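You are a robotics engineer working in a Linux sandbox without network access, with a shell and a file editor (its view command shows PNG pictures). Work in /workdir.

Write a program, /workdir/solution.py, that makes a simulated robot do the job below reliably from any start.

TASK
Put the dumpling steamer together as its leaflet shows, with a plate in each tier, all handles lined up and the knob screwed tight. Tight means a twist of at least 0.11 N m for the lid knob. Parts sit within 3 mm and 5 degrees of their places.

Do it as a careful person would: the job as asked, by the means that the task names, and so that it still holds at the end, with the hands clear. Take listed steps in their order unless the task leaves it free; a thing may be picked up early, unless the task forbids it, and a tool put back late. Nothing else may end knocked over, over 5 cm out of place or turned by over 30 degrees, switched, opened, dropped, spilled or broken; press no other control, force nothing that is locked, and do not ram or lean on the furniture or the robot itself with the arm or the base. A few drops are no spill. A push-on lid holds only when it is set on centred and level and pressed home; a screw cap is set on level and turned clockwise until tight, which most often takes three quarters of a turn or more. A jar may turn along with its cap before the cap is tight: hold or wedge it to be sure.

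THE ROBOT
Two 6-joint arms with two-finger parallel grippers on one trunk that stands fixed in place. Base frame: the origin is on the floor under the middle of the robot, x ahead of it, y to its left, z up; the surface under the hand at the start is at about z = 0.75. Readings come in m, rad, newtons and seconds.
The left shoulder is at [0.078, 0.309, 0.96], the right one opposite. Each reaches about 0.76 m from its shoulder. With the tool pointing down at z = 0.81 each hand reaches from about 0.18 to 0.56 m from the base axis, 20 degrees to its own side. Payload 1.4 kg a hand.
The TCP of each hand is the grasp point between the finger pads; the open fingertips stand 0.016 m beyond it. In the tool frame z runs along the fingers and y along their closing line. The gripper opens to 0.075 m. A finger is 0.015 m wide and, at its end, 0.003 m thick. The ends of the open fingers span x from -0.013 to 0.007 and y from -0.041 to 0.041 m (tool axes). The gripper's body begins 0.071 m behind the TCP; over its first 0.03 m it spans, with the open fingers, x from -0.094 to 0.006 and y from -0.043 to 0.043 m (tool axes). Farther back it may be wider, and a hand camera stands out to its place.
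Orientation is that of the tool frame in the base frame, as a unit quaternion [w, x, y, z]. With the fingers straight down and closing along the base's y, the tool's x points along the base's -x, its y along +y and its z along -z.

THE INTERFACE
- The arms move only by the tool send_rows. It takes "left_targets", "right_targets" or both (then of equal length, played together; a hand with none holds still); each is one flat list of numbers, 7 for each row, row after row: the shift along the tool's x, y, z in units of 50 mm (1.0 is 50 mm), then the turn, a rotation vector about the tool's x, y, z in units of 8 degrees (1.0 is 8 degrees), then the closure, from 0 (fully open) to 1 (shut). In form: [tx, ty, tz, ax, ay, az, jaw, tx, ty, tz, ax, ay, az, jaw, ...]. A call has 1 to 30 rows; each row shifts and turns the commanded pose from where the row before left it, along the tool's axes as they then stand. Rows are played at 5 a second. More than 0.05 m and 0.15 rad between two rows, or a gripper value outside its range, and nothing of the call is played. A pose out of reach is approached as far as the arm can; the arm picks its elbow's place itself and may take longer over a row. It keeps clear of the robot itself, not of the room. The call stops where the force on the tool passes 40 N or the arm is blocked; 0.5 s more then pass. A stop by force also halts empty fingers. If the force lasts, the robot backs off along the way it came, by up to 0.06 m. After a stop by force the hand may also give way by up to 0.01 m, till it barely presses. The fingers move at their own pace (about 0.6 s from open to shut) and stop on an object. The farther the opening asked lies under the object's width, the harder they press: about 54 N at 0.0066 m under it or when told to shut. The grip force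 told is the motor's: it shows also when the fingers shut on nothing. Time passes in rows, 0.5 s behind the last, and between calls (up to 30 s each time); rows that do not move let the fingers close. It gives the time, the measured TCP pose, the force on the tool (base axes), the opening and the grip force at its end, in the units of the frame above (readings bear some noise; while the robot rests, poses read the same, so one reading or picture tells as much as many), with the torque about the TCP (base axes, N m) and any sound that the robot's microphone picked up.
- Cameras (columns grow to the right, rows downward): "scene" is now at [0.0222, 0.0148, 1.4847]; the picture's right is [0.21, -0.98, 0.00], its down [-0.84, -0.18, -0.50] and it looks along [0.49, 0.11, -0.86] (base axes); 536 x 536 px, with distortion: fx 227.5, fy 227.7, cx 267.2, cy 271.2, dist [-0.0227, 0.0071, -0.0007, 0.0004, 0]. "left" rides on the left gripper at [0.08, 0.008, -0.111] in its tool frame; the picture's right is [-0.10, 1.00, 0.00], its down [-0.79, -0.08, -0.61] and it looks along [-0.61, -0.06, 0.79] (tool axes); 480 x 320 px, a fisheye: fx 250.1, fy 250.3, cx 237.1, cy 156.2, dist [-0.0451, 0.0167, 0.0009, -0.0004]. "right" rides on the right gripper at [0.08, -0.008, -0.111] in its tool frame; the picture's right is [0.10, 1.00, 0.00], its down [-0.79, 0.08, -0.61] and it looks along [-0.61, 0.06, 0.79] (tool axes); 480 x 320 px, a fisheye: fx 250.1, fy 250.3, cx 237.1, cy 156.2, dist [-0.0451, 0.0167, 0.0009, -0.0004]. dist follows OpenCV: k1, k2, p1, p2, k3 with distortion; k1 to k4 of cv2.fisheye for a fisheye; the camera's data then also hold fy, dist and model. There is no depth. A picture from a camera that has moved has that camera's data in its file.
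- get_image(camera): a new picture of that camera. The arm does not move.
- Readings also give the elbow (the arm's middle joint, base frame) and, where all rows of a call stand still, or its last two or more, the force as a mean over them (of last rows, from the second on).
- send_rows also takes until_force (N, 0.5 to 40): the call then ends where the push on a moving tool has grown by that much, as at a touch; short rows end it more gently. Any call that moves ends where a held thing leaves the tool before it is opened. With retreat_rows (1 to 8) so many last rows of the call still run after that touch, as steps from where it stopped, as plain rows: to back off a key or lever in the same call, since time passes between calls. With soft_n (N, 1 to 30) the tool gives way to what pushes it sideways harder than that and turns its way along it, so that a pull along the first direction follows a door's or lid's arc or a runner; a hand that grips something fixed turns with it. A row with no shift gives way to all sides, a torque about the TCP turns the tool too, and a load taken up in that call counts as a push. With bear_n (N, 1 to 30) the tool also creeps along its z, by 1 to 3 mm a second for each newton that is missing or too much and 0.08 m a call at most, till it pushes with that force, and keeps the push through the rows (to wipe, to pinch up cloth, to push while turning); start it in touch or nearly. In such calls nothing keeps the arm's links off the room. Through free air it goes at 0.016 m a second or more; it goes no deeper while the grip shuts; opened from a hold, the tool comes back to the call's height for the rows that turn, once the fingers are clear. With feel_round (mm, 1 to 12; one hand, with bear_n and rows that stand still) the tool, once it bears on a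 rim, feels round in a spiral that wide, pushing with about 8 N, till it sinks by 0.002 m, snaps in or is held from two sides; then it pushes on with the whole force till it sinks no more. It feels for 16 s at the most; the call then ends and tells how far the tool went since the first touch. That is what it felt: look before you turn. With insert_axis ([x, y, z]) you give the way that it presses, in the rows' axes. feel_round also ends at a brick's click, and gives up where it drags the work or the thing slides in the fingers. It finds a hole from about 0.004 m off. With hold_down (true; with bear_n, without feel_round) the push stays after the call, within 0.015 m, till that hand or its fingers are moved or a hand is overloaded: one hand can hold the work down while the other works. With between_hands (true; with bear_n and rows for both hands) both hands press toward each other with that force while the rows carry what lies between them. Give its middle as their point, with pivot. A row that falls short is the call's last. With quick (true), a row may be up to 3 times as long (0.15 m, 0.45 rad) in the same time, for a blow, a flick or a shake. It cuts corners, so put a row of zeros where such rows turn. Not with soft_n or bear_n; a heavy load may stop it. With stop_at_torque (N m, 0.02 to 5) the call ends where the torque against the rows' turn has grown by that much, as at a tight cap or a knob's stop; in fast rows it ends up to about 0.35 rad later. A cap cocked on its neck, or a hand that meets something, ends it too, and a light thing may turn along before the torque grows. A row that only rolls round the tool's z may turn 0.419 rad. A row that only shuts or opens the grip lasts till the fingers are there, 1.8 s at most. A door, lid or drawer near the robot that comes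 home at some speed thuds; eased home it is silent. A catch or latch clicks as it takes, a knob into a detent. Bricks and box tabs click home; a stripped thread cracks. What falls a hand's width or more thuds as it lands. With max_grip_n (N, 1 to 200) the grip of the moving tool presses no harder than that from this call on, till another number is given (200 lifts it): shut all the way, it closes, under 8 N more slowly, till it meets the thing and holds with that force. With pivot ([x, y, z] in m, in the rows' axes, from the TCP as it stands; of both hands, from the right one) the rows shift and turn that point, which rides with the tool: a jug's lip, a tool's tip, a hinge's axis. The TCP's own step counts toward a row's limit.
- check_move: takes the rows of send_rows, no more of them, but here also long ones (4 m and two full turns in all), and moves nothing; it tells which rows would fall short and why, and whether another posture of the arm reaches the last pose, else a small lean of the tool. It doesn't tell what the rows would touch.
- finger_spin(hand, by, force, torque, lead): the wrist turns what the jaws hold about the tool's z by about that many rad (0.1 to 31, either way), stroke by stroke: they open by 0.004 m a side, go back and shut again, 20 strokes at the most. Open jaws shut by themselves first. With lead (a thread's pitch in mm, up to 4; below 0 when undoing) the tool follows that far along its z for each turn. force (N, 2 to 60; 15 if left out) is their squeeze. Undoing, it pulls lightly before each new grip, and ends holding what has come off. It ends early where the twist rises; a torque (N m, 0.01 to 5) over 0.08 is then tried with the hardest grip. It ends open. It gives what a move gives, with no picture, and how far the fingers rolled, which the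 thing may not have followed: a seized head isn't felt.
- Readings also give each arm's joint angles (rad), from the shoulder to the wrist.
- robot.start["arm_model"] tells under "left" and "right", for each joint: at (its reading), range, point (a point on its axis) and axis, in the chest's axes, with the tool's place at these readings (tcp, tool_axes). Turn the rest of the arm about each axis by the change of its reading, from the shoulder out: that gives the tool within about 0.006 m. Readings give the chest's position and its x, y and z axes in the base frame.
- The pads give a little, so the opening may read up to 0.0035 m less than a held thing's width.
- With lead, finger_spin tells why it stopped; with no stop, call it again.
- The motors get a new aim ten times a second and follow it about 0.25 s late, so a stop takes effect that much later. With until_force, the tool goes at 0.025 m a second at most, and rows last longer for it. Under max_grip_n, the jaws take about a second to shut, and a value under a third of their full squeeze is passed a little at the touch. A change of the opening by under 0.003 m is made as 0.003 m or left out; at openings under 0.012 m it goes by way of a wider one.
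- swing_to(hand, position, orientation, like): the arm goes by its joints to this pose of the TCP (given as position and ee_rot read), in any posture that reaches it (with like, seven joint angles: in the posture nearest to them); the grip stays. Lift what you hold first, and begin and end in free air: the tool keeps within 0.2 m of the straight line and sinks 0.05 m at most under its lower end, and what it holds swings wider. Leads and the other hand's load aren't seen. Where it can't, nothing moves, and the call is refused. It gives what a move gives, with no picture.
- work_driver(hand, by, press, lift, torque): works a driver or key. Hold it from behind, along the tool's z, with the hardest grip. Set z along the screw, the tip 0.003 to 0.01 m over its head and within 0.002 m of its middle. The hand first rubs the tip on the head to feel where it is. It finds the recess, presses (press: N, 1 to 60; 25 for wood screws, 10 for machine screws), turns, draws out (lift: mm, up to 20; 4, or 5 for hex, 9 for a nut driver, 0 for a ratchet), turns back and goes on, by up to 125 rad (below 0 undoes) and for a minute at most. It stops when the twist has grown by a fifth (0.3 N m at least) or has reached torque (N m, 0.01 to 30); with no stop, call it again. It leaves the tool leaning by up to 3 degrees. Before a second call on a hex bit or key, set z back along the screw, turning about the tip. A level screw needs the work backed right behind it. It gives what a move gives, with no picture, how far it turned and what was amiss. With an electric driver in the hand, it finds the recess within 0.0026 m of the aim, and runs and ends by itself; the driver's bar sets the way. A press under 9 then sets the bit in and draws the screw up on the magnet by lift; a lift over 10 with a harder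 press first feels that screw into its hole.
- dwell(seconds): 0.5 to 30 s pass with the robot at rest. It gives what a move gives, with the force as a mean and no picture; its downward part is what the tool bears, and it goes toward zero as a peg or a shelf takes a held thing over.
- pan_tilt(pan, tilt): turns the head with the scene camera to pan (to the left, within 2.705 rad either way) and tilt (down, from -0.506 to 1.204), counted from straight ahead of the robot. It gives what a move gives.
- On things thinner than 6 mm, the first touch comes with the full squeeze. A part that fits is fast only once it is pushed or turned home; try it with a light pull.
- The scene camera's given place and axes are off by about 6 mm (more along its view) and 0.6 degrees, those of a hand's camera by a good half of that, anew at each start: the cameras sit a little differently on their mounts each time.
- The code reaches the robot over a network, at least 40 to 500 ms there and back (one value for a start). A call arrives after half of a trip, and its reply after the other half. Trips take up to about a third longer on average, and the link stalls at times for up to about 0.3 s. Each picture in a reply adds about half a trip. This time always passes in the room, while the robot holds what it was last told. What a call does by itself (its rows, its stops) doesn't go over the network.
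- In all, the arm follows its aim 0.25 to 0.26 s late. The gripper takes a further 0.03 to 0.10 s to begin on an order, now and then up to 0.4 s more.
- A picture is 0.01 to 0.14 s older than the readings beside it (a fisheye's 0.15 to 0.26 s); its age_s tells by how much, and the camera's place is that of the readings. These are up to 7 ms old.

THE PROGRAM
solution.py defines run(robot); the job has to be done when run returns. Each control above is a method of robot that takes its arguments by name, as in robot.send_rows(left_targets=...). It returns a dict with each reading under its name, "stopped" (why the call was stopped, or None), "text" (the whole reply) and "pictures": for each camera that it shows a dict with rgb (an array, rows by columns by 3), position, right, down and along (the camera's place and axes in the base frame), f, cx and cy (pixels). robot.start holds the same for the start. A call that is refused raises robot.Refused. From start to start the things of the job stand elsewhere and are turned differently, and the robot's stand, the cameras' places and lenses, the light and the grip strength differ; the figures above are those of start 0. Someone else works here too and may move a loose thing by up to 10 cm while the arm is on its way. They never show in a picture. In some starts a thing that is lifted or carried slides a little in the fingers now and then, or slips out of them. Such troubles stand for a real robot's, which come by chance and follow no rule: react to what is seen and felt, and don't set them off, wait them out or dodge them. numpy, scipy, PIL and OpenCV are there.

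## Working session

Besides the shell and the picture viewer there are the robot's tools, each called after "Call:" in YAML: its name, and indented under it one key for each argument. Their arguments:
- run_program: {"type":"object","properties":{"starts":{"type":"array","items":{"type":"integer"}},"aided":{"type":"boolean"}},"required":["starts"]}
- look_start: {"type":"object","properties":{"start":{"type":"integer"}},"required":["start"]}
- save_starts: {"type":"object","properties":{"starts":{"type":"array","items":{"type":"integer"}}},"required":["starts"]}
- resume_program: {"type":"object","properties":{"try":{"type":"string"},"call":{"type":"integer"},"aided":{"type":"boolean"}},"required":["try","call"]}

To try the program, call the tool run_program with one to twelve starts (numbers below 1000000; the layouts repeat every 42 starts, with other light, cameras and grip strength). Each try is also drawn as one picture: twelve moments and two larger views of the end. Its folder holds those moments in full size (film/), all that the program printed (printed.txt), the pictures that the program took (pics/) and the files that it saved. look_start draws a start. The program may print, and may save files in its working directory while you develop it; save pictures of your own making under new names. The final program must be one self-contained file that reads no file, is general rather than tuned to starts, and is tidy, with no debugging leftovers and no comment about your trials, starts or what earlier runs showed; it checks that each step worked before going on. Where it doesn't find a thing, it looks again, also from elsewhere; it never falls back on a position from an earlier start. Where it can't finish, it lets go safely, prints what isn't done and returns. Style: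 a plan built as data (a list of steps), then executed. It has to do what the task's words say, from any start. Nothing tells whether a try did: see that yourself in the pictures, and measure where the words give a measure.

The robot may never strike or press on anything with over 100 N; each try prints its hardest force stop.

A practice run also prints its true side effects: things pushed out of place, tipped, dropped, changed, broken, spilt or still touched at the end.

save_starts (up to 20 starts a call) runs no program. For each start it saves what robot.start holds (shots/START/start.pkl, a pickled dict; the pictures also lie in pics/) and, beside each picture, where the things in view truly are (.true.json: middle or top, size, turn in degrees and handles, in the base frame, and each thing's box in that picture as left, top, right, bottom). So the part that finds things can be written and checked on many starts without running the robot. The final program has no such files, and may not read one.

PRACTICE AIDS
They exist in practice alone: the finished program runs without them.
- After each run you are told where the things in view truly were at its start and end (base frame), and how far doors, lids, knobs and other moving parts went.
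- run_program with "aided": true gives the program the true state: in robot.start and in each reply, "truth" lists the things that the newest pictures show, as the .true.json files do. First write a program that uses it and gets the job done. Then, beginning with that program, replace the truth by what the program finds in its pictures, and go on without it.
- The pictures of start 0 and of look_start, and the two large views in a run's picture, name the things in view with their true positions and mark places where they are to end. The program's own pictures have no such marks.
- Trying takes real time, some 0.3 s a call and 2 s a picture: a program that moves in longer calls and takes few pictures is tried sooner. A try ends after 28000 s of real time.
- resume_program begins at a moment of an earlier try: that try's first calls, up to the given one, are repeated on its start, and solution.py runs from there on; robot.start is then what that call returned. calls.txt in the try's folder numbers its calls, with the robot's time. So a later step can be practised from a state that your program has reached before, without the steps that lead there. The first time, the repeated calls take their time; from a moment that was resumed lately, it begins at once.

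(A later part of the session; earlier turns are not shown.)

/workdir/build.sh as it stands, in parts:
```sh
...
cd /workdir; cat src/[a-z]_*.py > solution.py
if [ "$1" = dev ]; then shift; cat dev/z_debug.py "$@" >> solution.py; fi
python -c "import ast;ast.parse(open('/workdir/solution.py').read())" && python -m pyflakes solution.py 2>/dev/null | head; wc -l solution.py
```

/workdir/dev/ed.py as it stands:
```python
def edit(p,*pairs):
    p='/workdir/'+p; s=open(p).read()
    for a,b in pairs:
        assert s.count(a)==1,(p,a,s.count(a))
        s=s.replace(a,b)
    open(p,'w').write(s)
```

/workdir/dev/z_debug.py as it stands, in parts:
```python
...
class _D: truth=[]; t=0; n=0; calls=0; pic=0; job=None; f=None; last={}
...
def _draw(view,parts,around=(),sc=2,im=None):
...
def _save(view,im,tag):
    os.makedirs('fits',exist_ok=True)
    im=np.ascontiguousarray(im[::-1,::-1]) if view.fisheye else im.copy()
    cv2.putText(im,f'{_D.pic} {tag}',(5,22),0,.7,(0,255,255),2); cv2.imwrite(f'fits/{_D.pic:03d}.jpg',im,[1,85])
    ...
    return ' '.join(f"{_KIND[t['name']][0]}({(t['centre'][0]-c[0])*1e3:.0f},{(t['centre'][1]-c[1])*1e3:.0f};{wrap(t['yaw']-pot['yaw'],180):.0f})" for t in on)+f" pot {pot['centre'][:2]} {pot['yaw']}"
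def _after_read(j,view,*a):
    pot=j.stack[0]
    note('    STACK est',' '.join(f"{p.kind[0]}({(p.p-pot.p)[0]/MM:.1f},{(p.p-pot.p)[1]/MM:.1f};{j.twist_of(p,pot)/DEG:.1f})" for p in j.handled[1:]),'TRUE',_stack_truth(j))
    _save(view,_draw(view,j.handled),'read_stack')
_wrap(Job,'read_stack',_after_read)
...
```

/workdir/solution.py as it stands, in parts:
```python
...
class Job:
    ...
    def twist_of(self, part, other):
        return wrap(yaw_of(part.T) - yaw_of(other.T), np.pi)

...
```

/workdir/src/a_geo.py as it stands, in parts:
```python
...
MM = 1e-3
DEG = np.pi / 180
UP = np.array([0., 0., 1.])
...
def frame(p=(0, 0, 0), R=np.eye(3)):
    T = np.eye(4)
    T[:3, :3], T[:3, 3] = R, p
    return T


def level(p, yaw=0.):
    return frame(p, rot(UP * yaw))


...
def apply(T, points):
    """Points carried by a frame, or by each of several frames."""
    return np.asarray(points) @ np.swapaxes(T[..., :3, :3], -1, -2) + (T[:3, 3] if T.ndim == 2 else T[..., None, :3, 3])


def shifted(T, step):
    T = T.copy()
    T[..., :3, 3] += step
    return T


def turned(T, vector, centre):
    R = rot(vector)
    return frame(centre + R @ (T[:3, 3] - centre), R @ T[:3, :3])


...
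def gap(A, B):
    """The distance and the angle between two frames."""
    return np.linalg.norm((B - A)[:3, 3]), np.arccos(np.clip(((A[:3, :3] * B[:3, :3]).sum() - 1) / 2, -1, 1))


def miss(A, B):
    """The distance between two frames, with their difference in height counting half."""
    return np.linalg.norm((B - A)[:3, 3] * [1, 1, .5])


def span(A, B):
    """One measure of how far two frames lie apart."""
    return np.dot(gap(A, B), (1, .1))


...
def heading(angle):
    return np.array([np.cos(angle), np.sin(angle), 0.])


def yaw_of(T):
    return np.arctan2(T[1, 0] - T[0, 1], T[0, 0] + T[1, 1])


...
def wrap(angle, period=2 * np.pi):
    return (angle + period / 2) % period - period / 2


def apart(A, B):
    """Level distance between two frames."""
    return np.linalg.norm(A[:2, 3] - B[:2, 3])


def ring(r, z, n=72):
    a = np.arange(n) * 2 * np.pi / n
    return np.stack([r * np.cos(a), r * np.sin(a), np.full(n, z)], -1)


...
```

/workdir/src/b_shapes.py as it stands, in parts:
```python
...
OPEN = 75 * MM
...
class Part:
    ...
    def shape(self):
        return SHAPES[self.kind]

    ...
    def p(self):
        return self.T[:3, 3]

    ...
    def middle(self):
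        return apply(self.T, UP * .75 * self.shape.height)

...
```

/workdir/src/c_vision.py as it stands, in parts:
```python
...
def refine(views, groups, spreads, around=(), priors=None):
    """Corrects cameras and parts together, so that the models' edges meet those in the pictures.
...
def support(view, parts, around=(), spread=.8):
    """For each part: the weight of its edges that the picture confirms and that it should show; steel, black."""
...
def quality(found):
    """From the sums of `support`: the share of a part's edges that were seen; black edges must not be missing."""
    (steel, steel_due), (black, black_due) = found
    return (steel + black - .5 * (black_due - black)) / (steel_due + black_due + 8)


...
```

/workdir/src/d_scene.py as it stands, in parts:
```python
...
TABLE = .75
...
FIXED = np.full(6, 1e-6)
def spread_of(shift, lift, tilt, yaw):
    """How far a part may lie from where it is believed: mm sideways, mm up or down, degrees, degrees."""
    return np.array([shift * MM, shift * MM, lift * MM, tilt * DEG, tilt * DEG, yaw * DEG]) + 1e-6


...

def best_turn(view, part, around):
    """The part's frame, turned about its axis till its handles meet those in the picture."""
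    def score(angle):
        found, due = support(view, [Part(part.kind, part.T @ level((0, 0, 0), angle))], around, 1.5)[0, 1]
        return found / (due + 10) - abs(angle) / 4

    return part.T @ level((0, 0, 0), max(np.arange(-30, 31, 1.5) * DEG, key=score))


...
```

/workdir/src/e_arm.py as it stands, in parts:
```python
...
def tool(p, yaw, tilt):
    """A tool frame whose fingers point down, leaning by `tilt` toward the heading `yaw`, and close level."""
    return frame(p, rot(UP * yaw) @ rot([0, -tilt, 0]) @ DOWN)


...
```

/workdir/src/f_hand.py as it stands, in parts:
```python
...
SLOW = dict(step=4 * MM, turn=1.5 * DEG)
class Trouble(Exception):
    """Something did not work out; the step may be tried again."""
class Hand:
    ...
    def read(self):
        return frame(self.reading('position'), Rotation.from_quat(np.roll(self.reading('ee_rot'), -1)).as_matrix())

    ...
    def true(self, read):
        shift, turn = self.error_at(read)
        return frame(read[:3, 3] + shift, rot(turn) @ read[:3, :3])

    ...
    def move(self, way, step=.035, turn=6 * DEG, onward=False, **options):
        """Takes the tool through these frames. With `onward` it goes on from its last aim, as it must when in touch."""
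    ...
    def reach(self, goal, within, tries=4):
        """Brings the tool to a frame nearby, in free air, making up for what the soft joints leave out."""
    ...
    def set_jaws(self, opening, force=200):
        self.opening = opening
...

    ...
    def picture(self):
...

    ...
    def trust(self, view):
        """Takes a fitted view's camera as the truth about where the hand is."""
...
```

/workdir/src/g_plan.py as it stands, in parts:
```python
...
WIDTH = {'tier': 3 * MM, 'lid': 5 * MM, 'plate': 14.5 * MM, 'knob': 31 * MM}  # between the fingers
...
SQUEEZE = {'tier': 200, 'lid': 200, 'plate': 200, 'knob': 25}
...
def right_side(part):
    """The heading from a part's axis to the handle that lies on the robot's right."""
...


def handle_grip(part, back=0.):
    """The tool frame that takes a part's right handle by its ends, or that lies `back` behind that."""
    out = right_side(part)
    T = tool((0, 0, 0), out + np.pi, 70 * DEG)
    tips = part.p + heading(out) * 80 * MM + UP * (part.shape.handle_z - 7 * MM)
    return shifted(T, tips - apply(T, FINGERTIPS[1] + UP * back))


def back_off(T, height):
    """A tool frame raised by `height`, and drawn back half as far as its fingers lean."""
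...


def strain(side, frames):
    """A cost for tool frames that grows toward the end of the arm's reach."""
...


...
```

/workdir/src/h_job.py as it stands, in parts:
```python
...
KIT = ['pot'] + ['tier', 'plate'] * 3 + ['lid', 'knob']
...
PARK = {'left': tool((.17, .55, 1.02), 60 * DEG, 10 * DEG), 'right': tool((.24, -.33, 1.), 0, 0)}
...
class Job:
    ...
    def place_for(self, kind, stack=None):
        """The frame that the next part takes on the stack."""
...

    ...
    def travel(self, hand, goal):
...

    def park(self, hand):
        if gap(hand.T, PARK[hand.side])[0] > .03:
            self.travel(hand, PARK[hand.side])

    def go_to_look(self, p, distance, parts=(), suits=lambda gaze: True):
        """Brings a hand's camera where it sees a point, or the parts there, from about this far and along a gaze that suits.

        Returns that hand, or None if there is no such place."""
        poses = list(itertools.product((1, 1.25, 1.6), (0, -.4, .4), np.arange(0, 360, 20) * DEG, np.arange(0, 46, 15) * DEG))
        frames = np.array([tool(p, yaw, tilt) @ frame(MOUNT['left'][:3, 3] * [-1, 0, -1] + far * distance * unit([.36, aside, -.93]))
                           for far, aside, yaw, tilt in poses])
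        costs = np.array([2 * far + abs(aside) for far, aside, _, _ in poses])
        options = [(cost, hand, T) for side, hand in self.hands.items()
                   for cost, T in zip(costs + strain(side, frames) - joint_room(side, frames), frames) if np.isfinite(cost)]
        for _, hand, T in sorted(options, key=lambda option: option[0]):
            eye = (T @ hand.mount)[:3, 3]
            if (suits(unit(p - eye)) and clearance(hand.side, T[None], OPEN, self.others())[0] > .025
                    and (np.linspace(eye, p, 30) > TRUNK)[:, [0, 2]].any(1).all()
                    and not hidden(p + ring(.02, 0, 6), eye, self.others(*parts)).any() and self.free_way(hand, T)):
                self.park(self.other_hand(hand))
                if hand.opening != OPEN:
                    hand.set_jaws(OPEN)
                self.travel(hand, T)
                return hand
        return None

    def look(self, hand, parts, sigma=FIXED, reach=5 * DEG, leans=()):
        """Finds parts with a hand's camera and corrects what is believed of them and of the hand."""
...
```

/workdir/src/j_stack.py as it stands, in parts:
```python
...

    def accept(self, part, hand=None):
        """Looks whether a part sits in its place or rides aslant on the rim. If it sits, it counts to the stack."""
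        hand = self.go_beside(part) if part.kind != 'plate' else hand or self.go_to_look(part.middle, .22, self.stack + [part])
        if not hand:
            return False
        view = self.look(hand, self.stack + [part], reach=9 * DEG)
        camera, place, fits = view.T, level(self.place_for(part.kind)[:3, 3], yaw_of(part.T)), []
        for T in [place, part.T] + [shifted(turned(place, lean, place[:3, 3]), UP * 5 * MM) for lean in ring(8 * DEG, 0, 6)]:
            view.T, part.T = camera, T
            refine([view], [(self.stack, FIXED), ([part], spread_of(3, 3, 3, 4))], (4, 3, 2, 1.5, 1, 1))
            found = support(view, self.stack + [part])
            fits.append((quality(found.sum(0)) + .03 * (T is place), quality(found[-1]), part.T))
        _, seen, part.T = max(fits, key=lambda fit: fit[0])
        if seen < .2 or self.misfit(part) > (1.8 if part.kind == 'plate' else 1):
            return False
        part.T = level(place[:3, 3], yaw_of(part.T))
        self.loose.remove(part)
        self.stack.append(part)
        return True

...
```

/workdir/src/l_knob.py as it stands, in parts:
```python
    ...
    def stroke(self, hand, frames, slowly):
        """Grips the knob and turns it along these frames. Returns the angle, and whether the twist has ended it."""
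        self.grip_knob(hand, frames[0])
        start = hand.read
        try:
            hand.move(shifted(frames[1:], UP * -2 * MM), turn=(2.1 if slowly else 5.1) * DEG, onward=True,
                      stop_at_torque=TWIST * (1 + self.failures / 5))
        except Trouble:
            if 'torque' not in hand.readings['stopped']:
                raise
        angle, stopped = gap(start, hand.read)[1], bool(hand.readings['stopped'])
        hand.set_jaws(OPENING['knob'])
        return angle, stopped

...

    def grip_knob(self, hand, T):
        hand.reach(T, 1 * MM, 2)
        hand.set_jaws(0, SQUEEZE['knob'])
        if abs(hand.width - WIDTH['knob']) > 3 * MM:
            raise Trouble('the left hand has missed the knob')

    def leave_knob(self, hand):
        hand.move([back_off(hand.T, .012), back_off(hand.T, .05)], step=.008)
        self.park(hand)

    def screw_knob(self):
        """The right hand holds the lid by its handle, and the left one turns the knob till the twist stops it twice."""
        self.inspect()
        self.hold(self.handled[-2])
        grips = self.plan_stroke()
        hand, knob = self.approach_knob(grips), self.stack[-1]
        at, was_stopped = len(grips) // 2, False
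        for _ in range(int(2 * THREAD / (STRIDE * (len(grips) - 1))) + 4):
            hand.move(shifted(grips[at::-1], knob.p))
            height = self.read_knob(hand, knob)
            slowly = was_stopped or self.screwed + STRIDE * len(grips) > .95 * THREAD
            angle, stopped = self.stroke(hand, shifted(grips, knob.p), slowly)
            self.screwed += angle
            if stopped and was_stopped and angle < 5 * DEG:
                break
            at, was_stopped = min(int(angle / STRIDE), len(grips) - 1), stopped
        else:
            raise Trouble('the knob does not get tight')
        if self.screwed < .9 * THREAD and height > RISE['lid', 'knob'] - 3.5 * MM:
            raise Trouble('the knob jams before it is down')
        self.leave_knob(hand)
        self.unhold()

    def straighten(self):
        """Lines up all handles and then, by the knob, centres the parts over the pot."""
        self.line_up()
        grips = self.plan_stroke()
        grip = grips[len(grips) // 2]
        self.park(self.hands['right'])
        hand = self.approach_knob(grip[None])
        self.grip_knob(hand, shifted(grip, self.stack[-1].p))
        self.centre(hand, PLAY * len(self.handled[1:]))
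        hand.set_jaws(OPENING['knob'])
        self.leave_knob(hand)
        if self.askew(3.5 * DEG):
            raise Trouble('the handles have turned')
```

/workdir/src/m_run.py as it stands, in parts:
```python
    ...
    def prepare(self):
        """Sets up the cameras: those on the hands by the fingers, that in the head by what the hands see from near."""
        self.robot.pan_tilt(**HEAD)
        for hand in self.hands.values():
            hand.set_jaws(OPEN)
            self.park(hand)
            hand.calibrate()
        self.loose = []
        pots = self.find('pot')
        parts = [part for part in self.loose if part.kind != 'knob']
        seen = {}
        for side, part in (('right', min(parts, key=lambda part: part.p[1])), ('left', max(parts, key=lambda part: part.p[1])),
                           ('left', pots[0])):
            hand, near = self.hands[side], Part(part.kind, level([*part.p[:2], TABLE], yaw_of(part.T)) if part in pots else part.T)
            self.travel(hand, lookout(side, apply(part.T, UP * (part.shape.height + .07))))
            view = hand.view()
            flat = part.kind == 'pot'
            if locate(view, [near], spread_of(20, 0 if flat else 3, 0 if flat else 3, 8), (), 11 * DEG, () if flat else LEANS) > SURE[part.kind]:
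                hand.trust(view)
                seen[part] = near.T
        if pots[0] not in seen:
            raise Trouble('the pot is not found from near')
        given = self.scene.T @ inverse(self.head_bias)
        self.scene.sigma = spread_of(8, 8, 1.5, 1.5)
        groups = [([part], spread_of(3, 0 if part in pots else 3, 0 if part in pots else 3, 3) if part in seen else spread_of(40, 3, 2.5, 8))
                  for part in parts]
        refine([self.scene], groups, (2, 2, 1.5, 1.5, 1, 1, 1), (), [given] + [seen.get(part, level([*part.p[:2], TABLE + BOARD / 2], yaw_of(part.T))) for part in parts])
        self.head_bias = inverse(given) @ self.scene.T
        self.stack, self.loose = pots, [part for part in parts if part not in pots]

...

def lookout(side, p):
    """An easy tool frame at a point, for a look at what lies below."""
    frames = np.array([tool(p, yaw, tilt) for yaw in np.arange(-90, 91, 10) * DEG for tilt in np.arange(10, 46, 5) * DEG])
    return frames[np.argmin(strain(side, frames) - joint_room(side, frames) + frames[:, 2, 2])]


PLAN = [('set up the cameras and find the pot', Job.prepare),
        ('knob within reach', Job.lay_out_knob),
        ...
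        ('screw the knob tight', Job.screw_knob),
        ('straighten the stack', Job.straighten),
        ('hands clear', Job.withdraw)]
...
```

```bash
cd /workdir && cp -r src /tmp/src_039 && cat > src/k_handles.py <<'EOF'
    # ------------------------------------------------------------ lining up the parts by their handles

    def surround(self):
        """Brings both hands where their cameras see the whole stack, from two sides."""
        pot, more = self.stack[0], np.arange(-20, 21, 10) * DEG
        for hand in sorted(self.hands.values(), key=lambda hand: apart(hand.T, pot.T)):
            outs = right_side(pot) - {'right': 20, 'left': 110}[hand.side] * DEG - more
            frames = np.array([tool(pot.p + heading(out) * .19 + UP * .28, out + np.pi, 35 * DEG) for out in outs])
            self.stand_by(hand, frames[np.argmin(strain(hand.side, frames) + np.abs(more))])
        return self.hands.values()

    def read_stack(self, reach=5 * DEG):
        """Finds with both hands' cameras how each part of the stack is shifted and turned."""
        views = [self.look(hand, self.stack, reach=reach) for hand in self.hands.values()]
        pot, *upper = self.handled
        for part in self.handled:
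            part.T = best_turn(views, part, [other for other in self.handled if other is not part])
        groups = [([pot], spread_of(0, 0, 0, 3))]
        groups += [([part] + self.stack[len(KIT) - 1:] * (part.kind == 'lid'), spread_of(3, .1, .1, 5)) for part in upper]
        for spreads in ((3, 2, 1.5), (1.5, 1, 1)):
            refine(views, groups, spreads)
        for hand, view in zip(self.hands.values(), views):
            hand.trust(view)
        for part in self.handled:
            part.T = level(part.p, yaw_of(part.T))
        return views

    def inspect(self):
        self.surround()
        self.read_stack(9 * DEG)

    def hold(self, part):
        """Takes a part's handle in the right hand. With the top tier's handle it also takes the lid's."""
        hand = self.hands['right']
        self.travel(hand, handle_grip(part, .05))
        self.look(hand, self.stack)
        hand.reach(handle_grip(part, .028), 2 * MM)
        hand.move([handle_grip(part, .012), handle_grip(part)], **SLOW, until_force=20)
        for _ in range(3):
            self.look(hand, self.stack, reach=0)
            if miss(hand.T, handle_grip(part)) < 1.3 * MM:
                break
            hand.reach(handle_grip(part), 1 * MM)
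        hand.set_jaws(0, 40)
        if abs(hand.width - 35 * MM) > 4 * MM:
            raise Trouble(f'the right hand has missed the handle of the {part.kind}')
        return hand

    def unhold(self):
        hand = self.hands['right']
        hand.set_jaws(OPEN)
        hand.move([hand.T @ frame(UP * -.05)], step=.01)

    def align(self, part, other):
        """Brings a part, with all that rests on it, into line with another one."""
        hand = self.hold(part)
        for _ in range(4):
            shift, turn = (other.p - part.p) * [1, 1, 0], UP * -twist_of(part, other)
            if np.linalg.norm(shift) < .7 * MM and abs(turn[2]) < 1 * DEG:
                break
            hand.move([shifted(turned(hand.true(hand.aim), turn, part.p), shift)], step=2 * MM, turn=1.5 * DEG, onward=True, until_force=30)
            for riding in self.stack[self.stack.index(part):][::-1]:
                riding.T = shifted(turned(riding.T, turn, part.p), shift)
            self.read_stack(0)
            x, y, _ = hand.T[:3, 3] - part.p
            part.T = level(part.p, np.arctan2(y, x))
        self.unhold()

    def line_up(self, play=np.inf):
        """Turns all handles into line with the pot's, and shifts parts that are more than `play` off its middle."""
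        for slack in (1, 1, 1, 1.2, 1.2, 1.4, 1.4, 1.7, 2):
            self.inspect()
            pot, *upper = self.handled
            wrong = [(part, pot) for part in upper if abs(twist_of(part, pot)) > 2 * DEG * slack
                     or apart(part.T, pot.T) > play * slack * (1.5 if part.kind == 'lid' else 1)]
            if not wrong:
                return
            if upper[-1].kind == 'lid' and abs(twist_of(*upper[-2:])) > 5 * DEG:
                wrong = [upper[:-3:-1]]
            self.align(*wrong[0])
        raise Trouble('the parts do not line up')
EOF
cat > /tmp/p.py <<'EOF'
exec(open('dev/ed.py').read())
edit('src/d_scene.py',('def best_turn(view, part, around):','def best_turn(views, part, around):'),("those in the picture.\"\"\"\n    def score(angle):","those in the pictures.\"\"\"\n    def score(angle):"),
("support(view, [Part(part.kind, part.T @ level((0, 0, 0), angle))], around, 1.5)[0, 1]","sum(support(view, [Part(part.kind, part.T @ level((0, 0, 0), angle))], around, 1.5)[0, 1] for view in views)"))
edit('src/g_plan.py',('def handle_grip(part','''def twist_of(part, other):
    """The angle from another part's handles to this one's."""
    return wrap(yaw_of(part.T) - yaw_of(other.T), np.pi)


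def handle_grip(part'''))
edit('src/h_job.py',('''    def park(self, hand):
        if gap(hand.T, PARK[hand.side])[0] > .03:
            self.travel(hand, PARK[hand.side])
''','''    def park(self, hand):
        if gap(hand.T, PARK[hand.side])[0] > .03:
            self.travel(hand, PARK[hand.side])

    def stand_by(self, hand, goal):
        """Brings an empty hand to a place, with its fingers out of its camera's way."""
        if hand.opening != OPEN:
            hand.set_jaws(OPEN)
        if span(hand.T, goal) > .03:
            self.travel(hand, goal)
'''),('''                if hand.opening != OPEN:
                    hand.set_jaws(OPEN)
                self.travel(hand, T)
''','''                self.stand_by(hand, T)
'''))
s=open('src/j_stack.py').read()
i=s.index('    def accept(self'); j=s.index('        _, seen, part.T = max(fits')
s=s[:i]+'''    def accept(self, part, hand=None):
        """Looks whether a part sits in its place or rides aslant on the rim. If it sits, it counts to the stack."""
        hands = self.surround() if part.kind != 'plate' else [hand or self.go_to_look(part.middle, .22, self.stack + [part])]
        if not all(hands):
            return False
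        views = [self.look(hand, self.stack + [part], reach=9 * DEG) for hand in hands]
        cameras, place, fits = [view.T for view in views], level(self.place_for(part.kind)[:3, 3], yaw_of(part.T)), []
        for T in [place, part.T] + [shifted(turned(place, lean, place[:3, 3]), UP * 5 * MM) for lean in ring(8 * DEG, 0, 6)]:
            for body, start in zip([part, *views], [T, *cameras]):
                body.T = start
            refine(views, [(self.stack, FIXED), ([part], spread_of(3, 3, 3, 4))], (4, 3, 2, 1.5, 1, 1))
            found = sum(support(view, self.stack + [part]) for view in views)
            fits.append((quality(found.sum(0)) + .03 * (T is place), quality(found[-1]), part.T))
'''+s[j:]
open('src/j_stack.py','w').write(s)
s=open('src/l_knob.py').read()
s=s[:s.index('\n    def straighten(self):')]
open('src/l_knob.py','w').write(s+'\n')
edit('src/l_knob.py',('''    def leave_knob(self, hand):
        hand.move([back_off(hand.T, .012), back_off(hand.T, .05)], step=.008)
        self.park(hand)

''',''),('''        self.leave_knob(hand)
''','''        hand.move([back_off(hand.T, .012), back_off(hand.T, .05)], step=.008)
'''),('''        self.grip_knob(hand, frames[0])
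''','''        hand.reach(frames[0], 1 * MM, 2)
        hand.set_jaws(0, SQUEEZE['knob'])
        if abs(hand.width - WIDTH['knob']) > 3 * MM:
            raise Trouble('the left hand has missed the knob')
'''),('''    def grip_knob(self, hand, T):
        hand.reach(T, 1 * MM, 2)
        hand.set_jaws(0, SQUEEZE['knob'])
        if abs(hand.width - WIDTH['knob']) > 3 * MM:
            raise Trouble('the left hand has missed the knob')

''',''))
edit('src/m_run.py',("('straighten the stack', Job.straighten)","('straighten the stack', Job.line_up, 1.3 * MM)"),
('''        for side, part in (('right', min(parts, key=lambda part: part.p[1])), ('left', max(parts, key=lambda part: part.p[1])),
                           ('left', pots[0])):
            hand, near = self.hands[side], Part(part.kind, level([*part.p[:2], TABLE], yaw_of(part.T)) if part in pots else part.T)
            self.travel(hand, lookout(side, apply(part.T, UP * (part.shape.height + .07))))
            view = hand.view()
            flat = part.kind == 'pot'
''','''        for part in (min(parts, key=lambda part: part.p[1]), max(parts, key=lambda part: part.p[1]), pots[0]):
            hand, flat = self.go_to_look(part.middle, .22, [part]), part in pots
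            if not hand:
                continue
            view, near = hand.view(), Part(part.kind, level([*part.p[:2], TABLE], yaw_of(part.T)) if flat else part.T)
'''))
s=open('src/m_run.py').read()
i=s.index('def lookout(side, p):'); j=s.index('PLAN = [')
open('src/m_run.py','w').write(s[:i]+s[j:])
edit('dev/z_debug.py',("def _after_read(j,view,*a):","def _after_read(j,views,*a):"),("j.twist_of(p,pot)","twist_of(p,pot)"),("    _save(view,_draw(view,j.handled),'read_stack')","    for k,view in enumerate(views): _D.pic-=1-k; _save(view,_draw(view,j.handled),'read_stack'); _D.pic+=1-k"))
EOF
python /tmp/p.py; tail -32 src/l_knob.py; ls runs/039_start22/snap* runs/039_start29/snap* runs/039_start32/snap*| tr '\n' ' ' | sed 's/runs.039_//g'; grep "DONE screw" runs/039*/trace.txt runs/037*/trace.txt
```

```text
        self.travel(hand, back_off(shifted(grips[-1], knob.p), .045))
        self.read_knob(hand, knob, 9 * DEG)
        hand.reach(back_off(shifted(grips[-1], knob.p), .025), 2 * MM)
        for part_way in (grips[-1:], grips[len(grips) // 2:][::-1]):
            self.read_knob(hand, knob)
            hand.move(shifted(part_way, knob.p), step=4 * MM, until_force=20)
        self.read_knob(hand, knob)
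        return hand

    def screw_knob(self):
        """The right hand holds the lid by its handle, and the left one turns the knob till the twist stops it twice."""
        self.inspect()
        self.hold(self.handled[-2])
        grips = self.plan_stroke()
        hand, knob = self.approach_knob(grips), self.stack[-1]
        at, was_stopped = len(grips) // 2, False
        for _ in range(int(2 * THREAD / (STRIDE * (len(grips) - 1))) + 4):
            hand.move(shifted(grips[at::-1], knob.p))
            height = self.read_knob(hand, knob)
            slowly = was_stopped or self.screwed + STRIDE * len(grips) > .95 * THREAD
            angle, stopped = self.stroke(hand, shifted(grips, knob.p), slowly)
            self.screwed += angle
            if stopped and was_stopped and angle < 5 * DEG:
                break
            at, was_stopped = min(int(angle / STRIDE), len(grips) - 1), stopped
        else:
            raise Trouble('the knob does not get tight')
        if self.screwed < .9 * THREAD and height > RISE['lid', 'knob'] - 3.5 * MM:
            raise Trouble('the knob jams before it is down')
        hand.move([back_off(hand.T, .012), back_off(hand.T, .05)], step=.008)
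        self.unhold()

start22/snap124.pkl start22/snap14.pkl start22/snap151.pkl start22/snap154.pkl start22/snap19.pkl start22/snap242.pkl start22/snap268.pkl start22/snap271.pkl start22/snap371.pkl start22/snap404.pkl start22/snap407.pkl start22/snap446.pkl start22/snap47.pkl start22/snap50.pkl start22/snap724.pkl start22/snap949.pkl start22/snap952.pkl start29/snap124.pkl start29/snap14.pkl start29/snap150.pkl start29/snap153.pkl start29/snap19.pkl start29/snap247.pkl start29/snap277.pkl start29/snap280.pkl start29/snap388.pkl start29/snap423.pkl start29/snap426.pkl start29/snap45.pkl start29/snap48.pkl start29/snap495.pkl start29/snap706.pkl start29/snap808.pkl start29/snap811.pkl start32/snap14.pkl start32/snap160.pkl start32/snap188.pkl start32/snap191.pkl start32/snap289.pkl start32/snap320.pkl start32/snap323.pkl start32/snap426.pkl start32/snap462.pkl start32/snap483.pkl start32/snap516.pkl start32/snap53.pkl start32/snap647.pkl start32/snap752.pkl start32/snap755.pkl start32/snap79.pkl start32/snap82.pkl runs/039_start22/trace.txt:1232.2 c724 DONE screw the knob tight
runs/039_start29/trace.txt:1244.7 c706 DONE screw the knob tight
runs/039_start32/trace.txt:1123.9 c647 DONE screw the knob tight
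runs/039_start38/trace.txt:1222.8 c592 DONE screw the knob tight
runs/037_start18/trace.txt:1131.8 c583 DONE screw the knob tight
runs/037_start36/trace.txt:1205.6 c730 DONE screw the knob tight
runs/037_start7/trace.txt:1145.3 c594 DONE screw the knob tight
```

```bash
cd /workdir && wc -l src/*.py && cat build.sh && cat src/k_handles.py src/m_run.py
```

```text
  118 src/a_geo.py
  124 src/b_shapes.py
  327 src/c_vision.py
  147 src/d_scene.py
  162 src/e_arm.py
  175 src/f_hand.py
  138 src/g_plan.py
  227 src/h_job.py
  125 src/i_carry.py
   94 src/j_stack.py
   81 src/k_handles.py
  176 src/l_knob.py
  101 src/m_run.py
 1995 total
#!/bin/bash
# usage: build.sh [dev [extra files]]
cd /workdir; cat src/[a-z]_*.py > solution.py
if [ "$1" = dev ]; then shift; cat dev/z_debug.py "$@" >> solution.py; fi
python -c "import ast;ast.parse(open('/workdir/solution.py').read())" && python -m pyflakes solution.py 2>/dev/null | head; wc -l solution.py
    # ------------------------------------------------------------ lining up the parts by their handles

    def surround(self):
        """Brings both hands where their cameras see the whole stack, from two sides."""
        pot, more = self.stack[0], np.arange(-20, 21, 10) * DEG
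        for hand in sorted(self.hands.values(), key=lambda hand: apart(hand.T, pot.T)):
            outs = right_side(pot) - {'right': 20, 'left': 110}[hand.side] * DEG - more
            frames = np.array([tool(pot.p + heading(out) * .19 + UP * .28, out + np.pi, 35 * DEG) for out in outs])
            self.stand_by(hand, frames[np.argmin(strain(hand.side, frames) + np.abs(more))])
        return self.hands.values()

    def read_stack(self, reach=5 * DEG):
        """Finds with both hands' cameras how each part of the stack is shifted and turned."""
        views = [self.look(hand, self.stack, reach=reach) for hand in self.hands.values()]
        pot, *upper = self.handled
        for part in self.handled:
            part.T = best_turn(views, part, [other for other in self.handled if other is not part])
        groups = [([pot], spread_of(0, 0, 0, 3))]
        groups += [([part] + self.stack[len(KIT) - 1:] * (part.kind == 'lid'), spread_of(3, .1, .1, 5)) for part in upper]
        for spreads in ((3, 2, 1.5), (1.5, 1, 1)):
            refine(views, groups, spreads)
        for hand, view in zip(self.hands.values(), views):
            hand.trust(view)
        for part in self.handled:
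            part.T = level(part.p, yaw_of(part.T))
        return views

    def inspect(self):
        self.surround()
        self.read_stack(9 * DEG)

    def hold(self, part):
        """Takes a part's handle in the right hand. With the top tier's handle it also takes the lid's."""
        hand = self.hands['right']
        self.travel(hand, handle_grip(part, .05))
        self.look(hand, self.stack)
        hand.reach(handle_grip(part, .028), 2 * MM)
        hand.move([handle_grip(part, .012), handle_grip(part)], **SLOW, until_force=20)
        for _ in range(3):
            self.look(hand, self.stack, reach=0)
            if miss(hand.T, handle_grip(part)) < 1.3 * MM:
                break
            hand.reach(handle_grip(part), 1 * MM)
        hand.set_jaws(0, 40)
        if abs(hand.width - 35 * MM) > 4 * MM:
            raise Trouble(f'the right hand has missed the handle of the {part.kind}')
        return hand

    def unhold(self):
        hand = self.hands['right']
        hand.set_jaws(OPEN)
        hand.move([hand.T @ frame(UP * -.05)], step=.01)

    def align(self, part, other):
        """Brings a part, with all that rests on it, into line with another one."""
        hand = self.hold(part)
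        for _ in range(4):
            shift, turn = (other.p - part.p) * [1, 1, 0], UP * -twist_of(part, other)
            if np.linalg.norm(shift) < .7 * MM and abs(turn[2]) < 1 * DEG:
                break
            hand.move([shifted(turned(hand.true(hand.aim), turn, part.p), shift)], step=2 * MM, turn=1.5 * DEG, onward=True, until_force=30)
            for riding in self.stack[self.stack.index(part):][::-1]:
                riding.T = shifted(turned(riding.T, turn, part.p), shift)
            self.read_stack(0)
            x, y, _ = hand.T[:3, 3] - part.p
            part.T = level(part.p, np.arctan2(y, x))
        self.unhold()

    def line_up(self, play=np.inf):
        """Turns all handles into line with the pot's, and shifts parts that are more than `play` off its middle."""
        for slack in (1, 1, 1, 1.2, 1.2, 1.4, 1.4, 1.7, 2):
            self.inspect()
            pot, *upper = self.handled
            wrong = [(part, pot) for part in upper if abs(twist_of(part, pot)) > 2 * DEG * slack
                     or apart(part.T, pot.T) > play * slack * (1.5 if part.kind == 'lid' else 1)]
            if not wrong:
                return
            if upper[-1].kind == 'lid' and abs(twist_of(*upper[-2:])) > 5 * DEG:
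                wrong = [upper[:-3:-1]]
            self.align(*wrong[0])
        raise Trouble('the parts do not line up')
    # ------------------------------------------------------------ the steps before and after

    def prepare(self):
        """Sets up the cameras: those on the hands by the fingers, that in the head by what the hands see from near."""
        self.robot.pan_tilt(**HEAD)
        for hand in self.hands.values():
            hand.set_jaws(OPEN)
            self.park(hand)
            hand.calibrate()
        self.loose = []
        pots = self.find('pot')
        parts = [part for part in self.loose if part.kind != 'knob']
        seen = {}
        for part in (min(parts, key=lambda part: part.p[1]), max(parts, key=lambda part: part.p[1]), pots[0]):
            hand, flat = self.go_to_look(part.middle, .22, [part]), part in pots
            if not hand:
                continue
            view, near = hand.view(), Part(part.kind, level([*part.p[:2], TABLE], yaw_of(part.T)) if flat else part.T)
            if locate(view, [near], spread_of(20, 0 if flat else 3, 0 if flat else 3, 8), (), 11 * DEG, () if flat else LEANS) > SURE[part.kind]:
                hand.trust(view)
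                seen[part] = near.T
        if pots[0] not in seen:
            raise Trouble('the pot is not found from near')
        given = self.scene.T @ inverse(self.head_bias)
        self.scene.sigma = spread_of(8, 8, 1.5, 1.5)
        groups = [([part], spread_of(3, 0 if part in pots else 3, 0 if part in pots else 3, 3) if part in seen else spread_of(40, 3, 2.5, 8))
                  for part in parts]
        refine([self.scene], groups, (2, 2, 1.5, 1.5, 1, 1, 1), (), [given] + [seen.get(part, level([*part.p[:2], TABLE + BOARD / 2], yaw_of(part.T))) for part in parts])
        self.head_bias = inverse(given) @ self.scene.T
        self.stack, self.loose = pots, [part for part in parts if part not in pots]

    def put_away(self, hand):
        """Sets a hand's load down on the nearest free spot that it can reach."""
        part = hand.load
        hand.move([shifted(hand.T, UP * .03)], step=.008)
        turn = rotvec(part.T[:3, :3]) * (tilt_of(part.T) > 20 * DEG)
        costs, goals = zip(*[(cost, resting(part.kind, spot[:3, 3], yaw, turn))
                             for cost, spot in self.free_places(part, self.stack) for yaw in np.arange(0, 360, 30) * DEG])
        frames = place_frames(part.kind, np.array(goals), hand.grip, False)
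        costs = costs + strain(hand.side, frames).max(-1)
        for k in np.argsort(costs)[:np.isfinite(costs).sum()]:
            if has_room(hand.side, part.kind, goals[k], frames[k], self.others(part), 10 * MM):
                return self.set_down(hand, goals[k])
        raise Trouble(f'there is no room to set the {part.kind} down')

    def recover(self):
        """Frees the hands after something went wrong; a part that is still held is set down."""
        for hand in self.hands.values():
            if hand.bumped:
                hand.retrace()
            if hand.load:
                self.put_away(hand)
            elif span(hand.T, PARK[hand.side]) > .08:
                hand.set_jaws(hand.opening or min(hand.width + .02, OPEN))
                hand.move([hand.T @ frame(UP * -.04)], step=.01)

    def withdraw(self):
        self.recover()
        for hand in self.hands.values():
            self.park(hand)


PLAN = [('set up the cameras and find the pot', Job.prepare),
        ('knob within reach', Job.lay_out_knob),
        ('first tier on the pot', Job.add, 'tier'),
        ('line up its handles', Job.line_up),
        ('plate in the first tier', Job.add, 'plate'),
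        ('second tier', Job.add, 'tier'),
        ('line up its handles', Job.line_up),
        ('plate in the second tier', Job.add, 'plate'),
        ('third tier', Job.add, 'tier'),
        ('line up its handles', Job.line_up),
        ('plate in the third tier', Job.add, 'plate'),
        ('lid', Job.add, 'lid'),
        ('line up its handles', Job.line_up),
        ('knob on the stud', Job.mount_knob),
        ('screw the knob tight', Job.screw_knob),
        ('straighten the stack', Job.line_up, 1.3 * MM),
        ('hands clear', Job.withdraw)]


def attempt(job, name, step, *arguments):
    """Carries out one step of the plan, trying again after trouble. Returns whether it is done."""
    for job.failures in range(5):
        try:
            if job.failures:
                job.recover()
            step(job, *arguments)
            return True
        except (Trouble, job.robot.Refused) as trouble:
            print(f'{name}: {trouble}')
    return False


def run(robot):
    job = Job(robot)
    for done, step in enumerate(PLAN):
        if not attempt(job, *step):
            print('Not done:', '; '.join(name for name, *_ in PLAN[done:]))
            attempt(job, 'hands clear', Job.withdraw)
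            return
```

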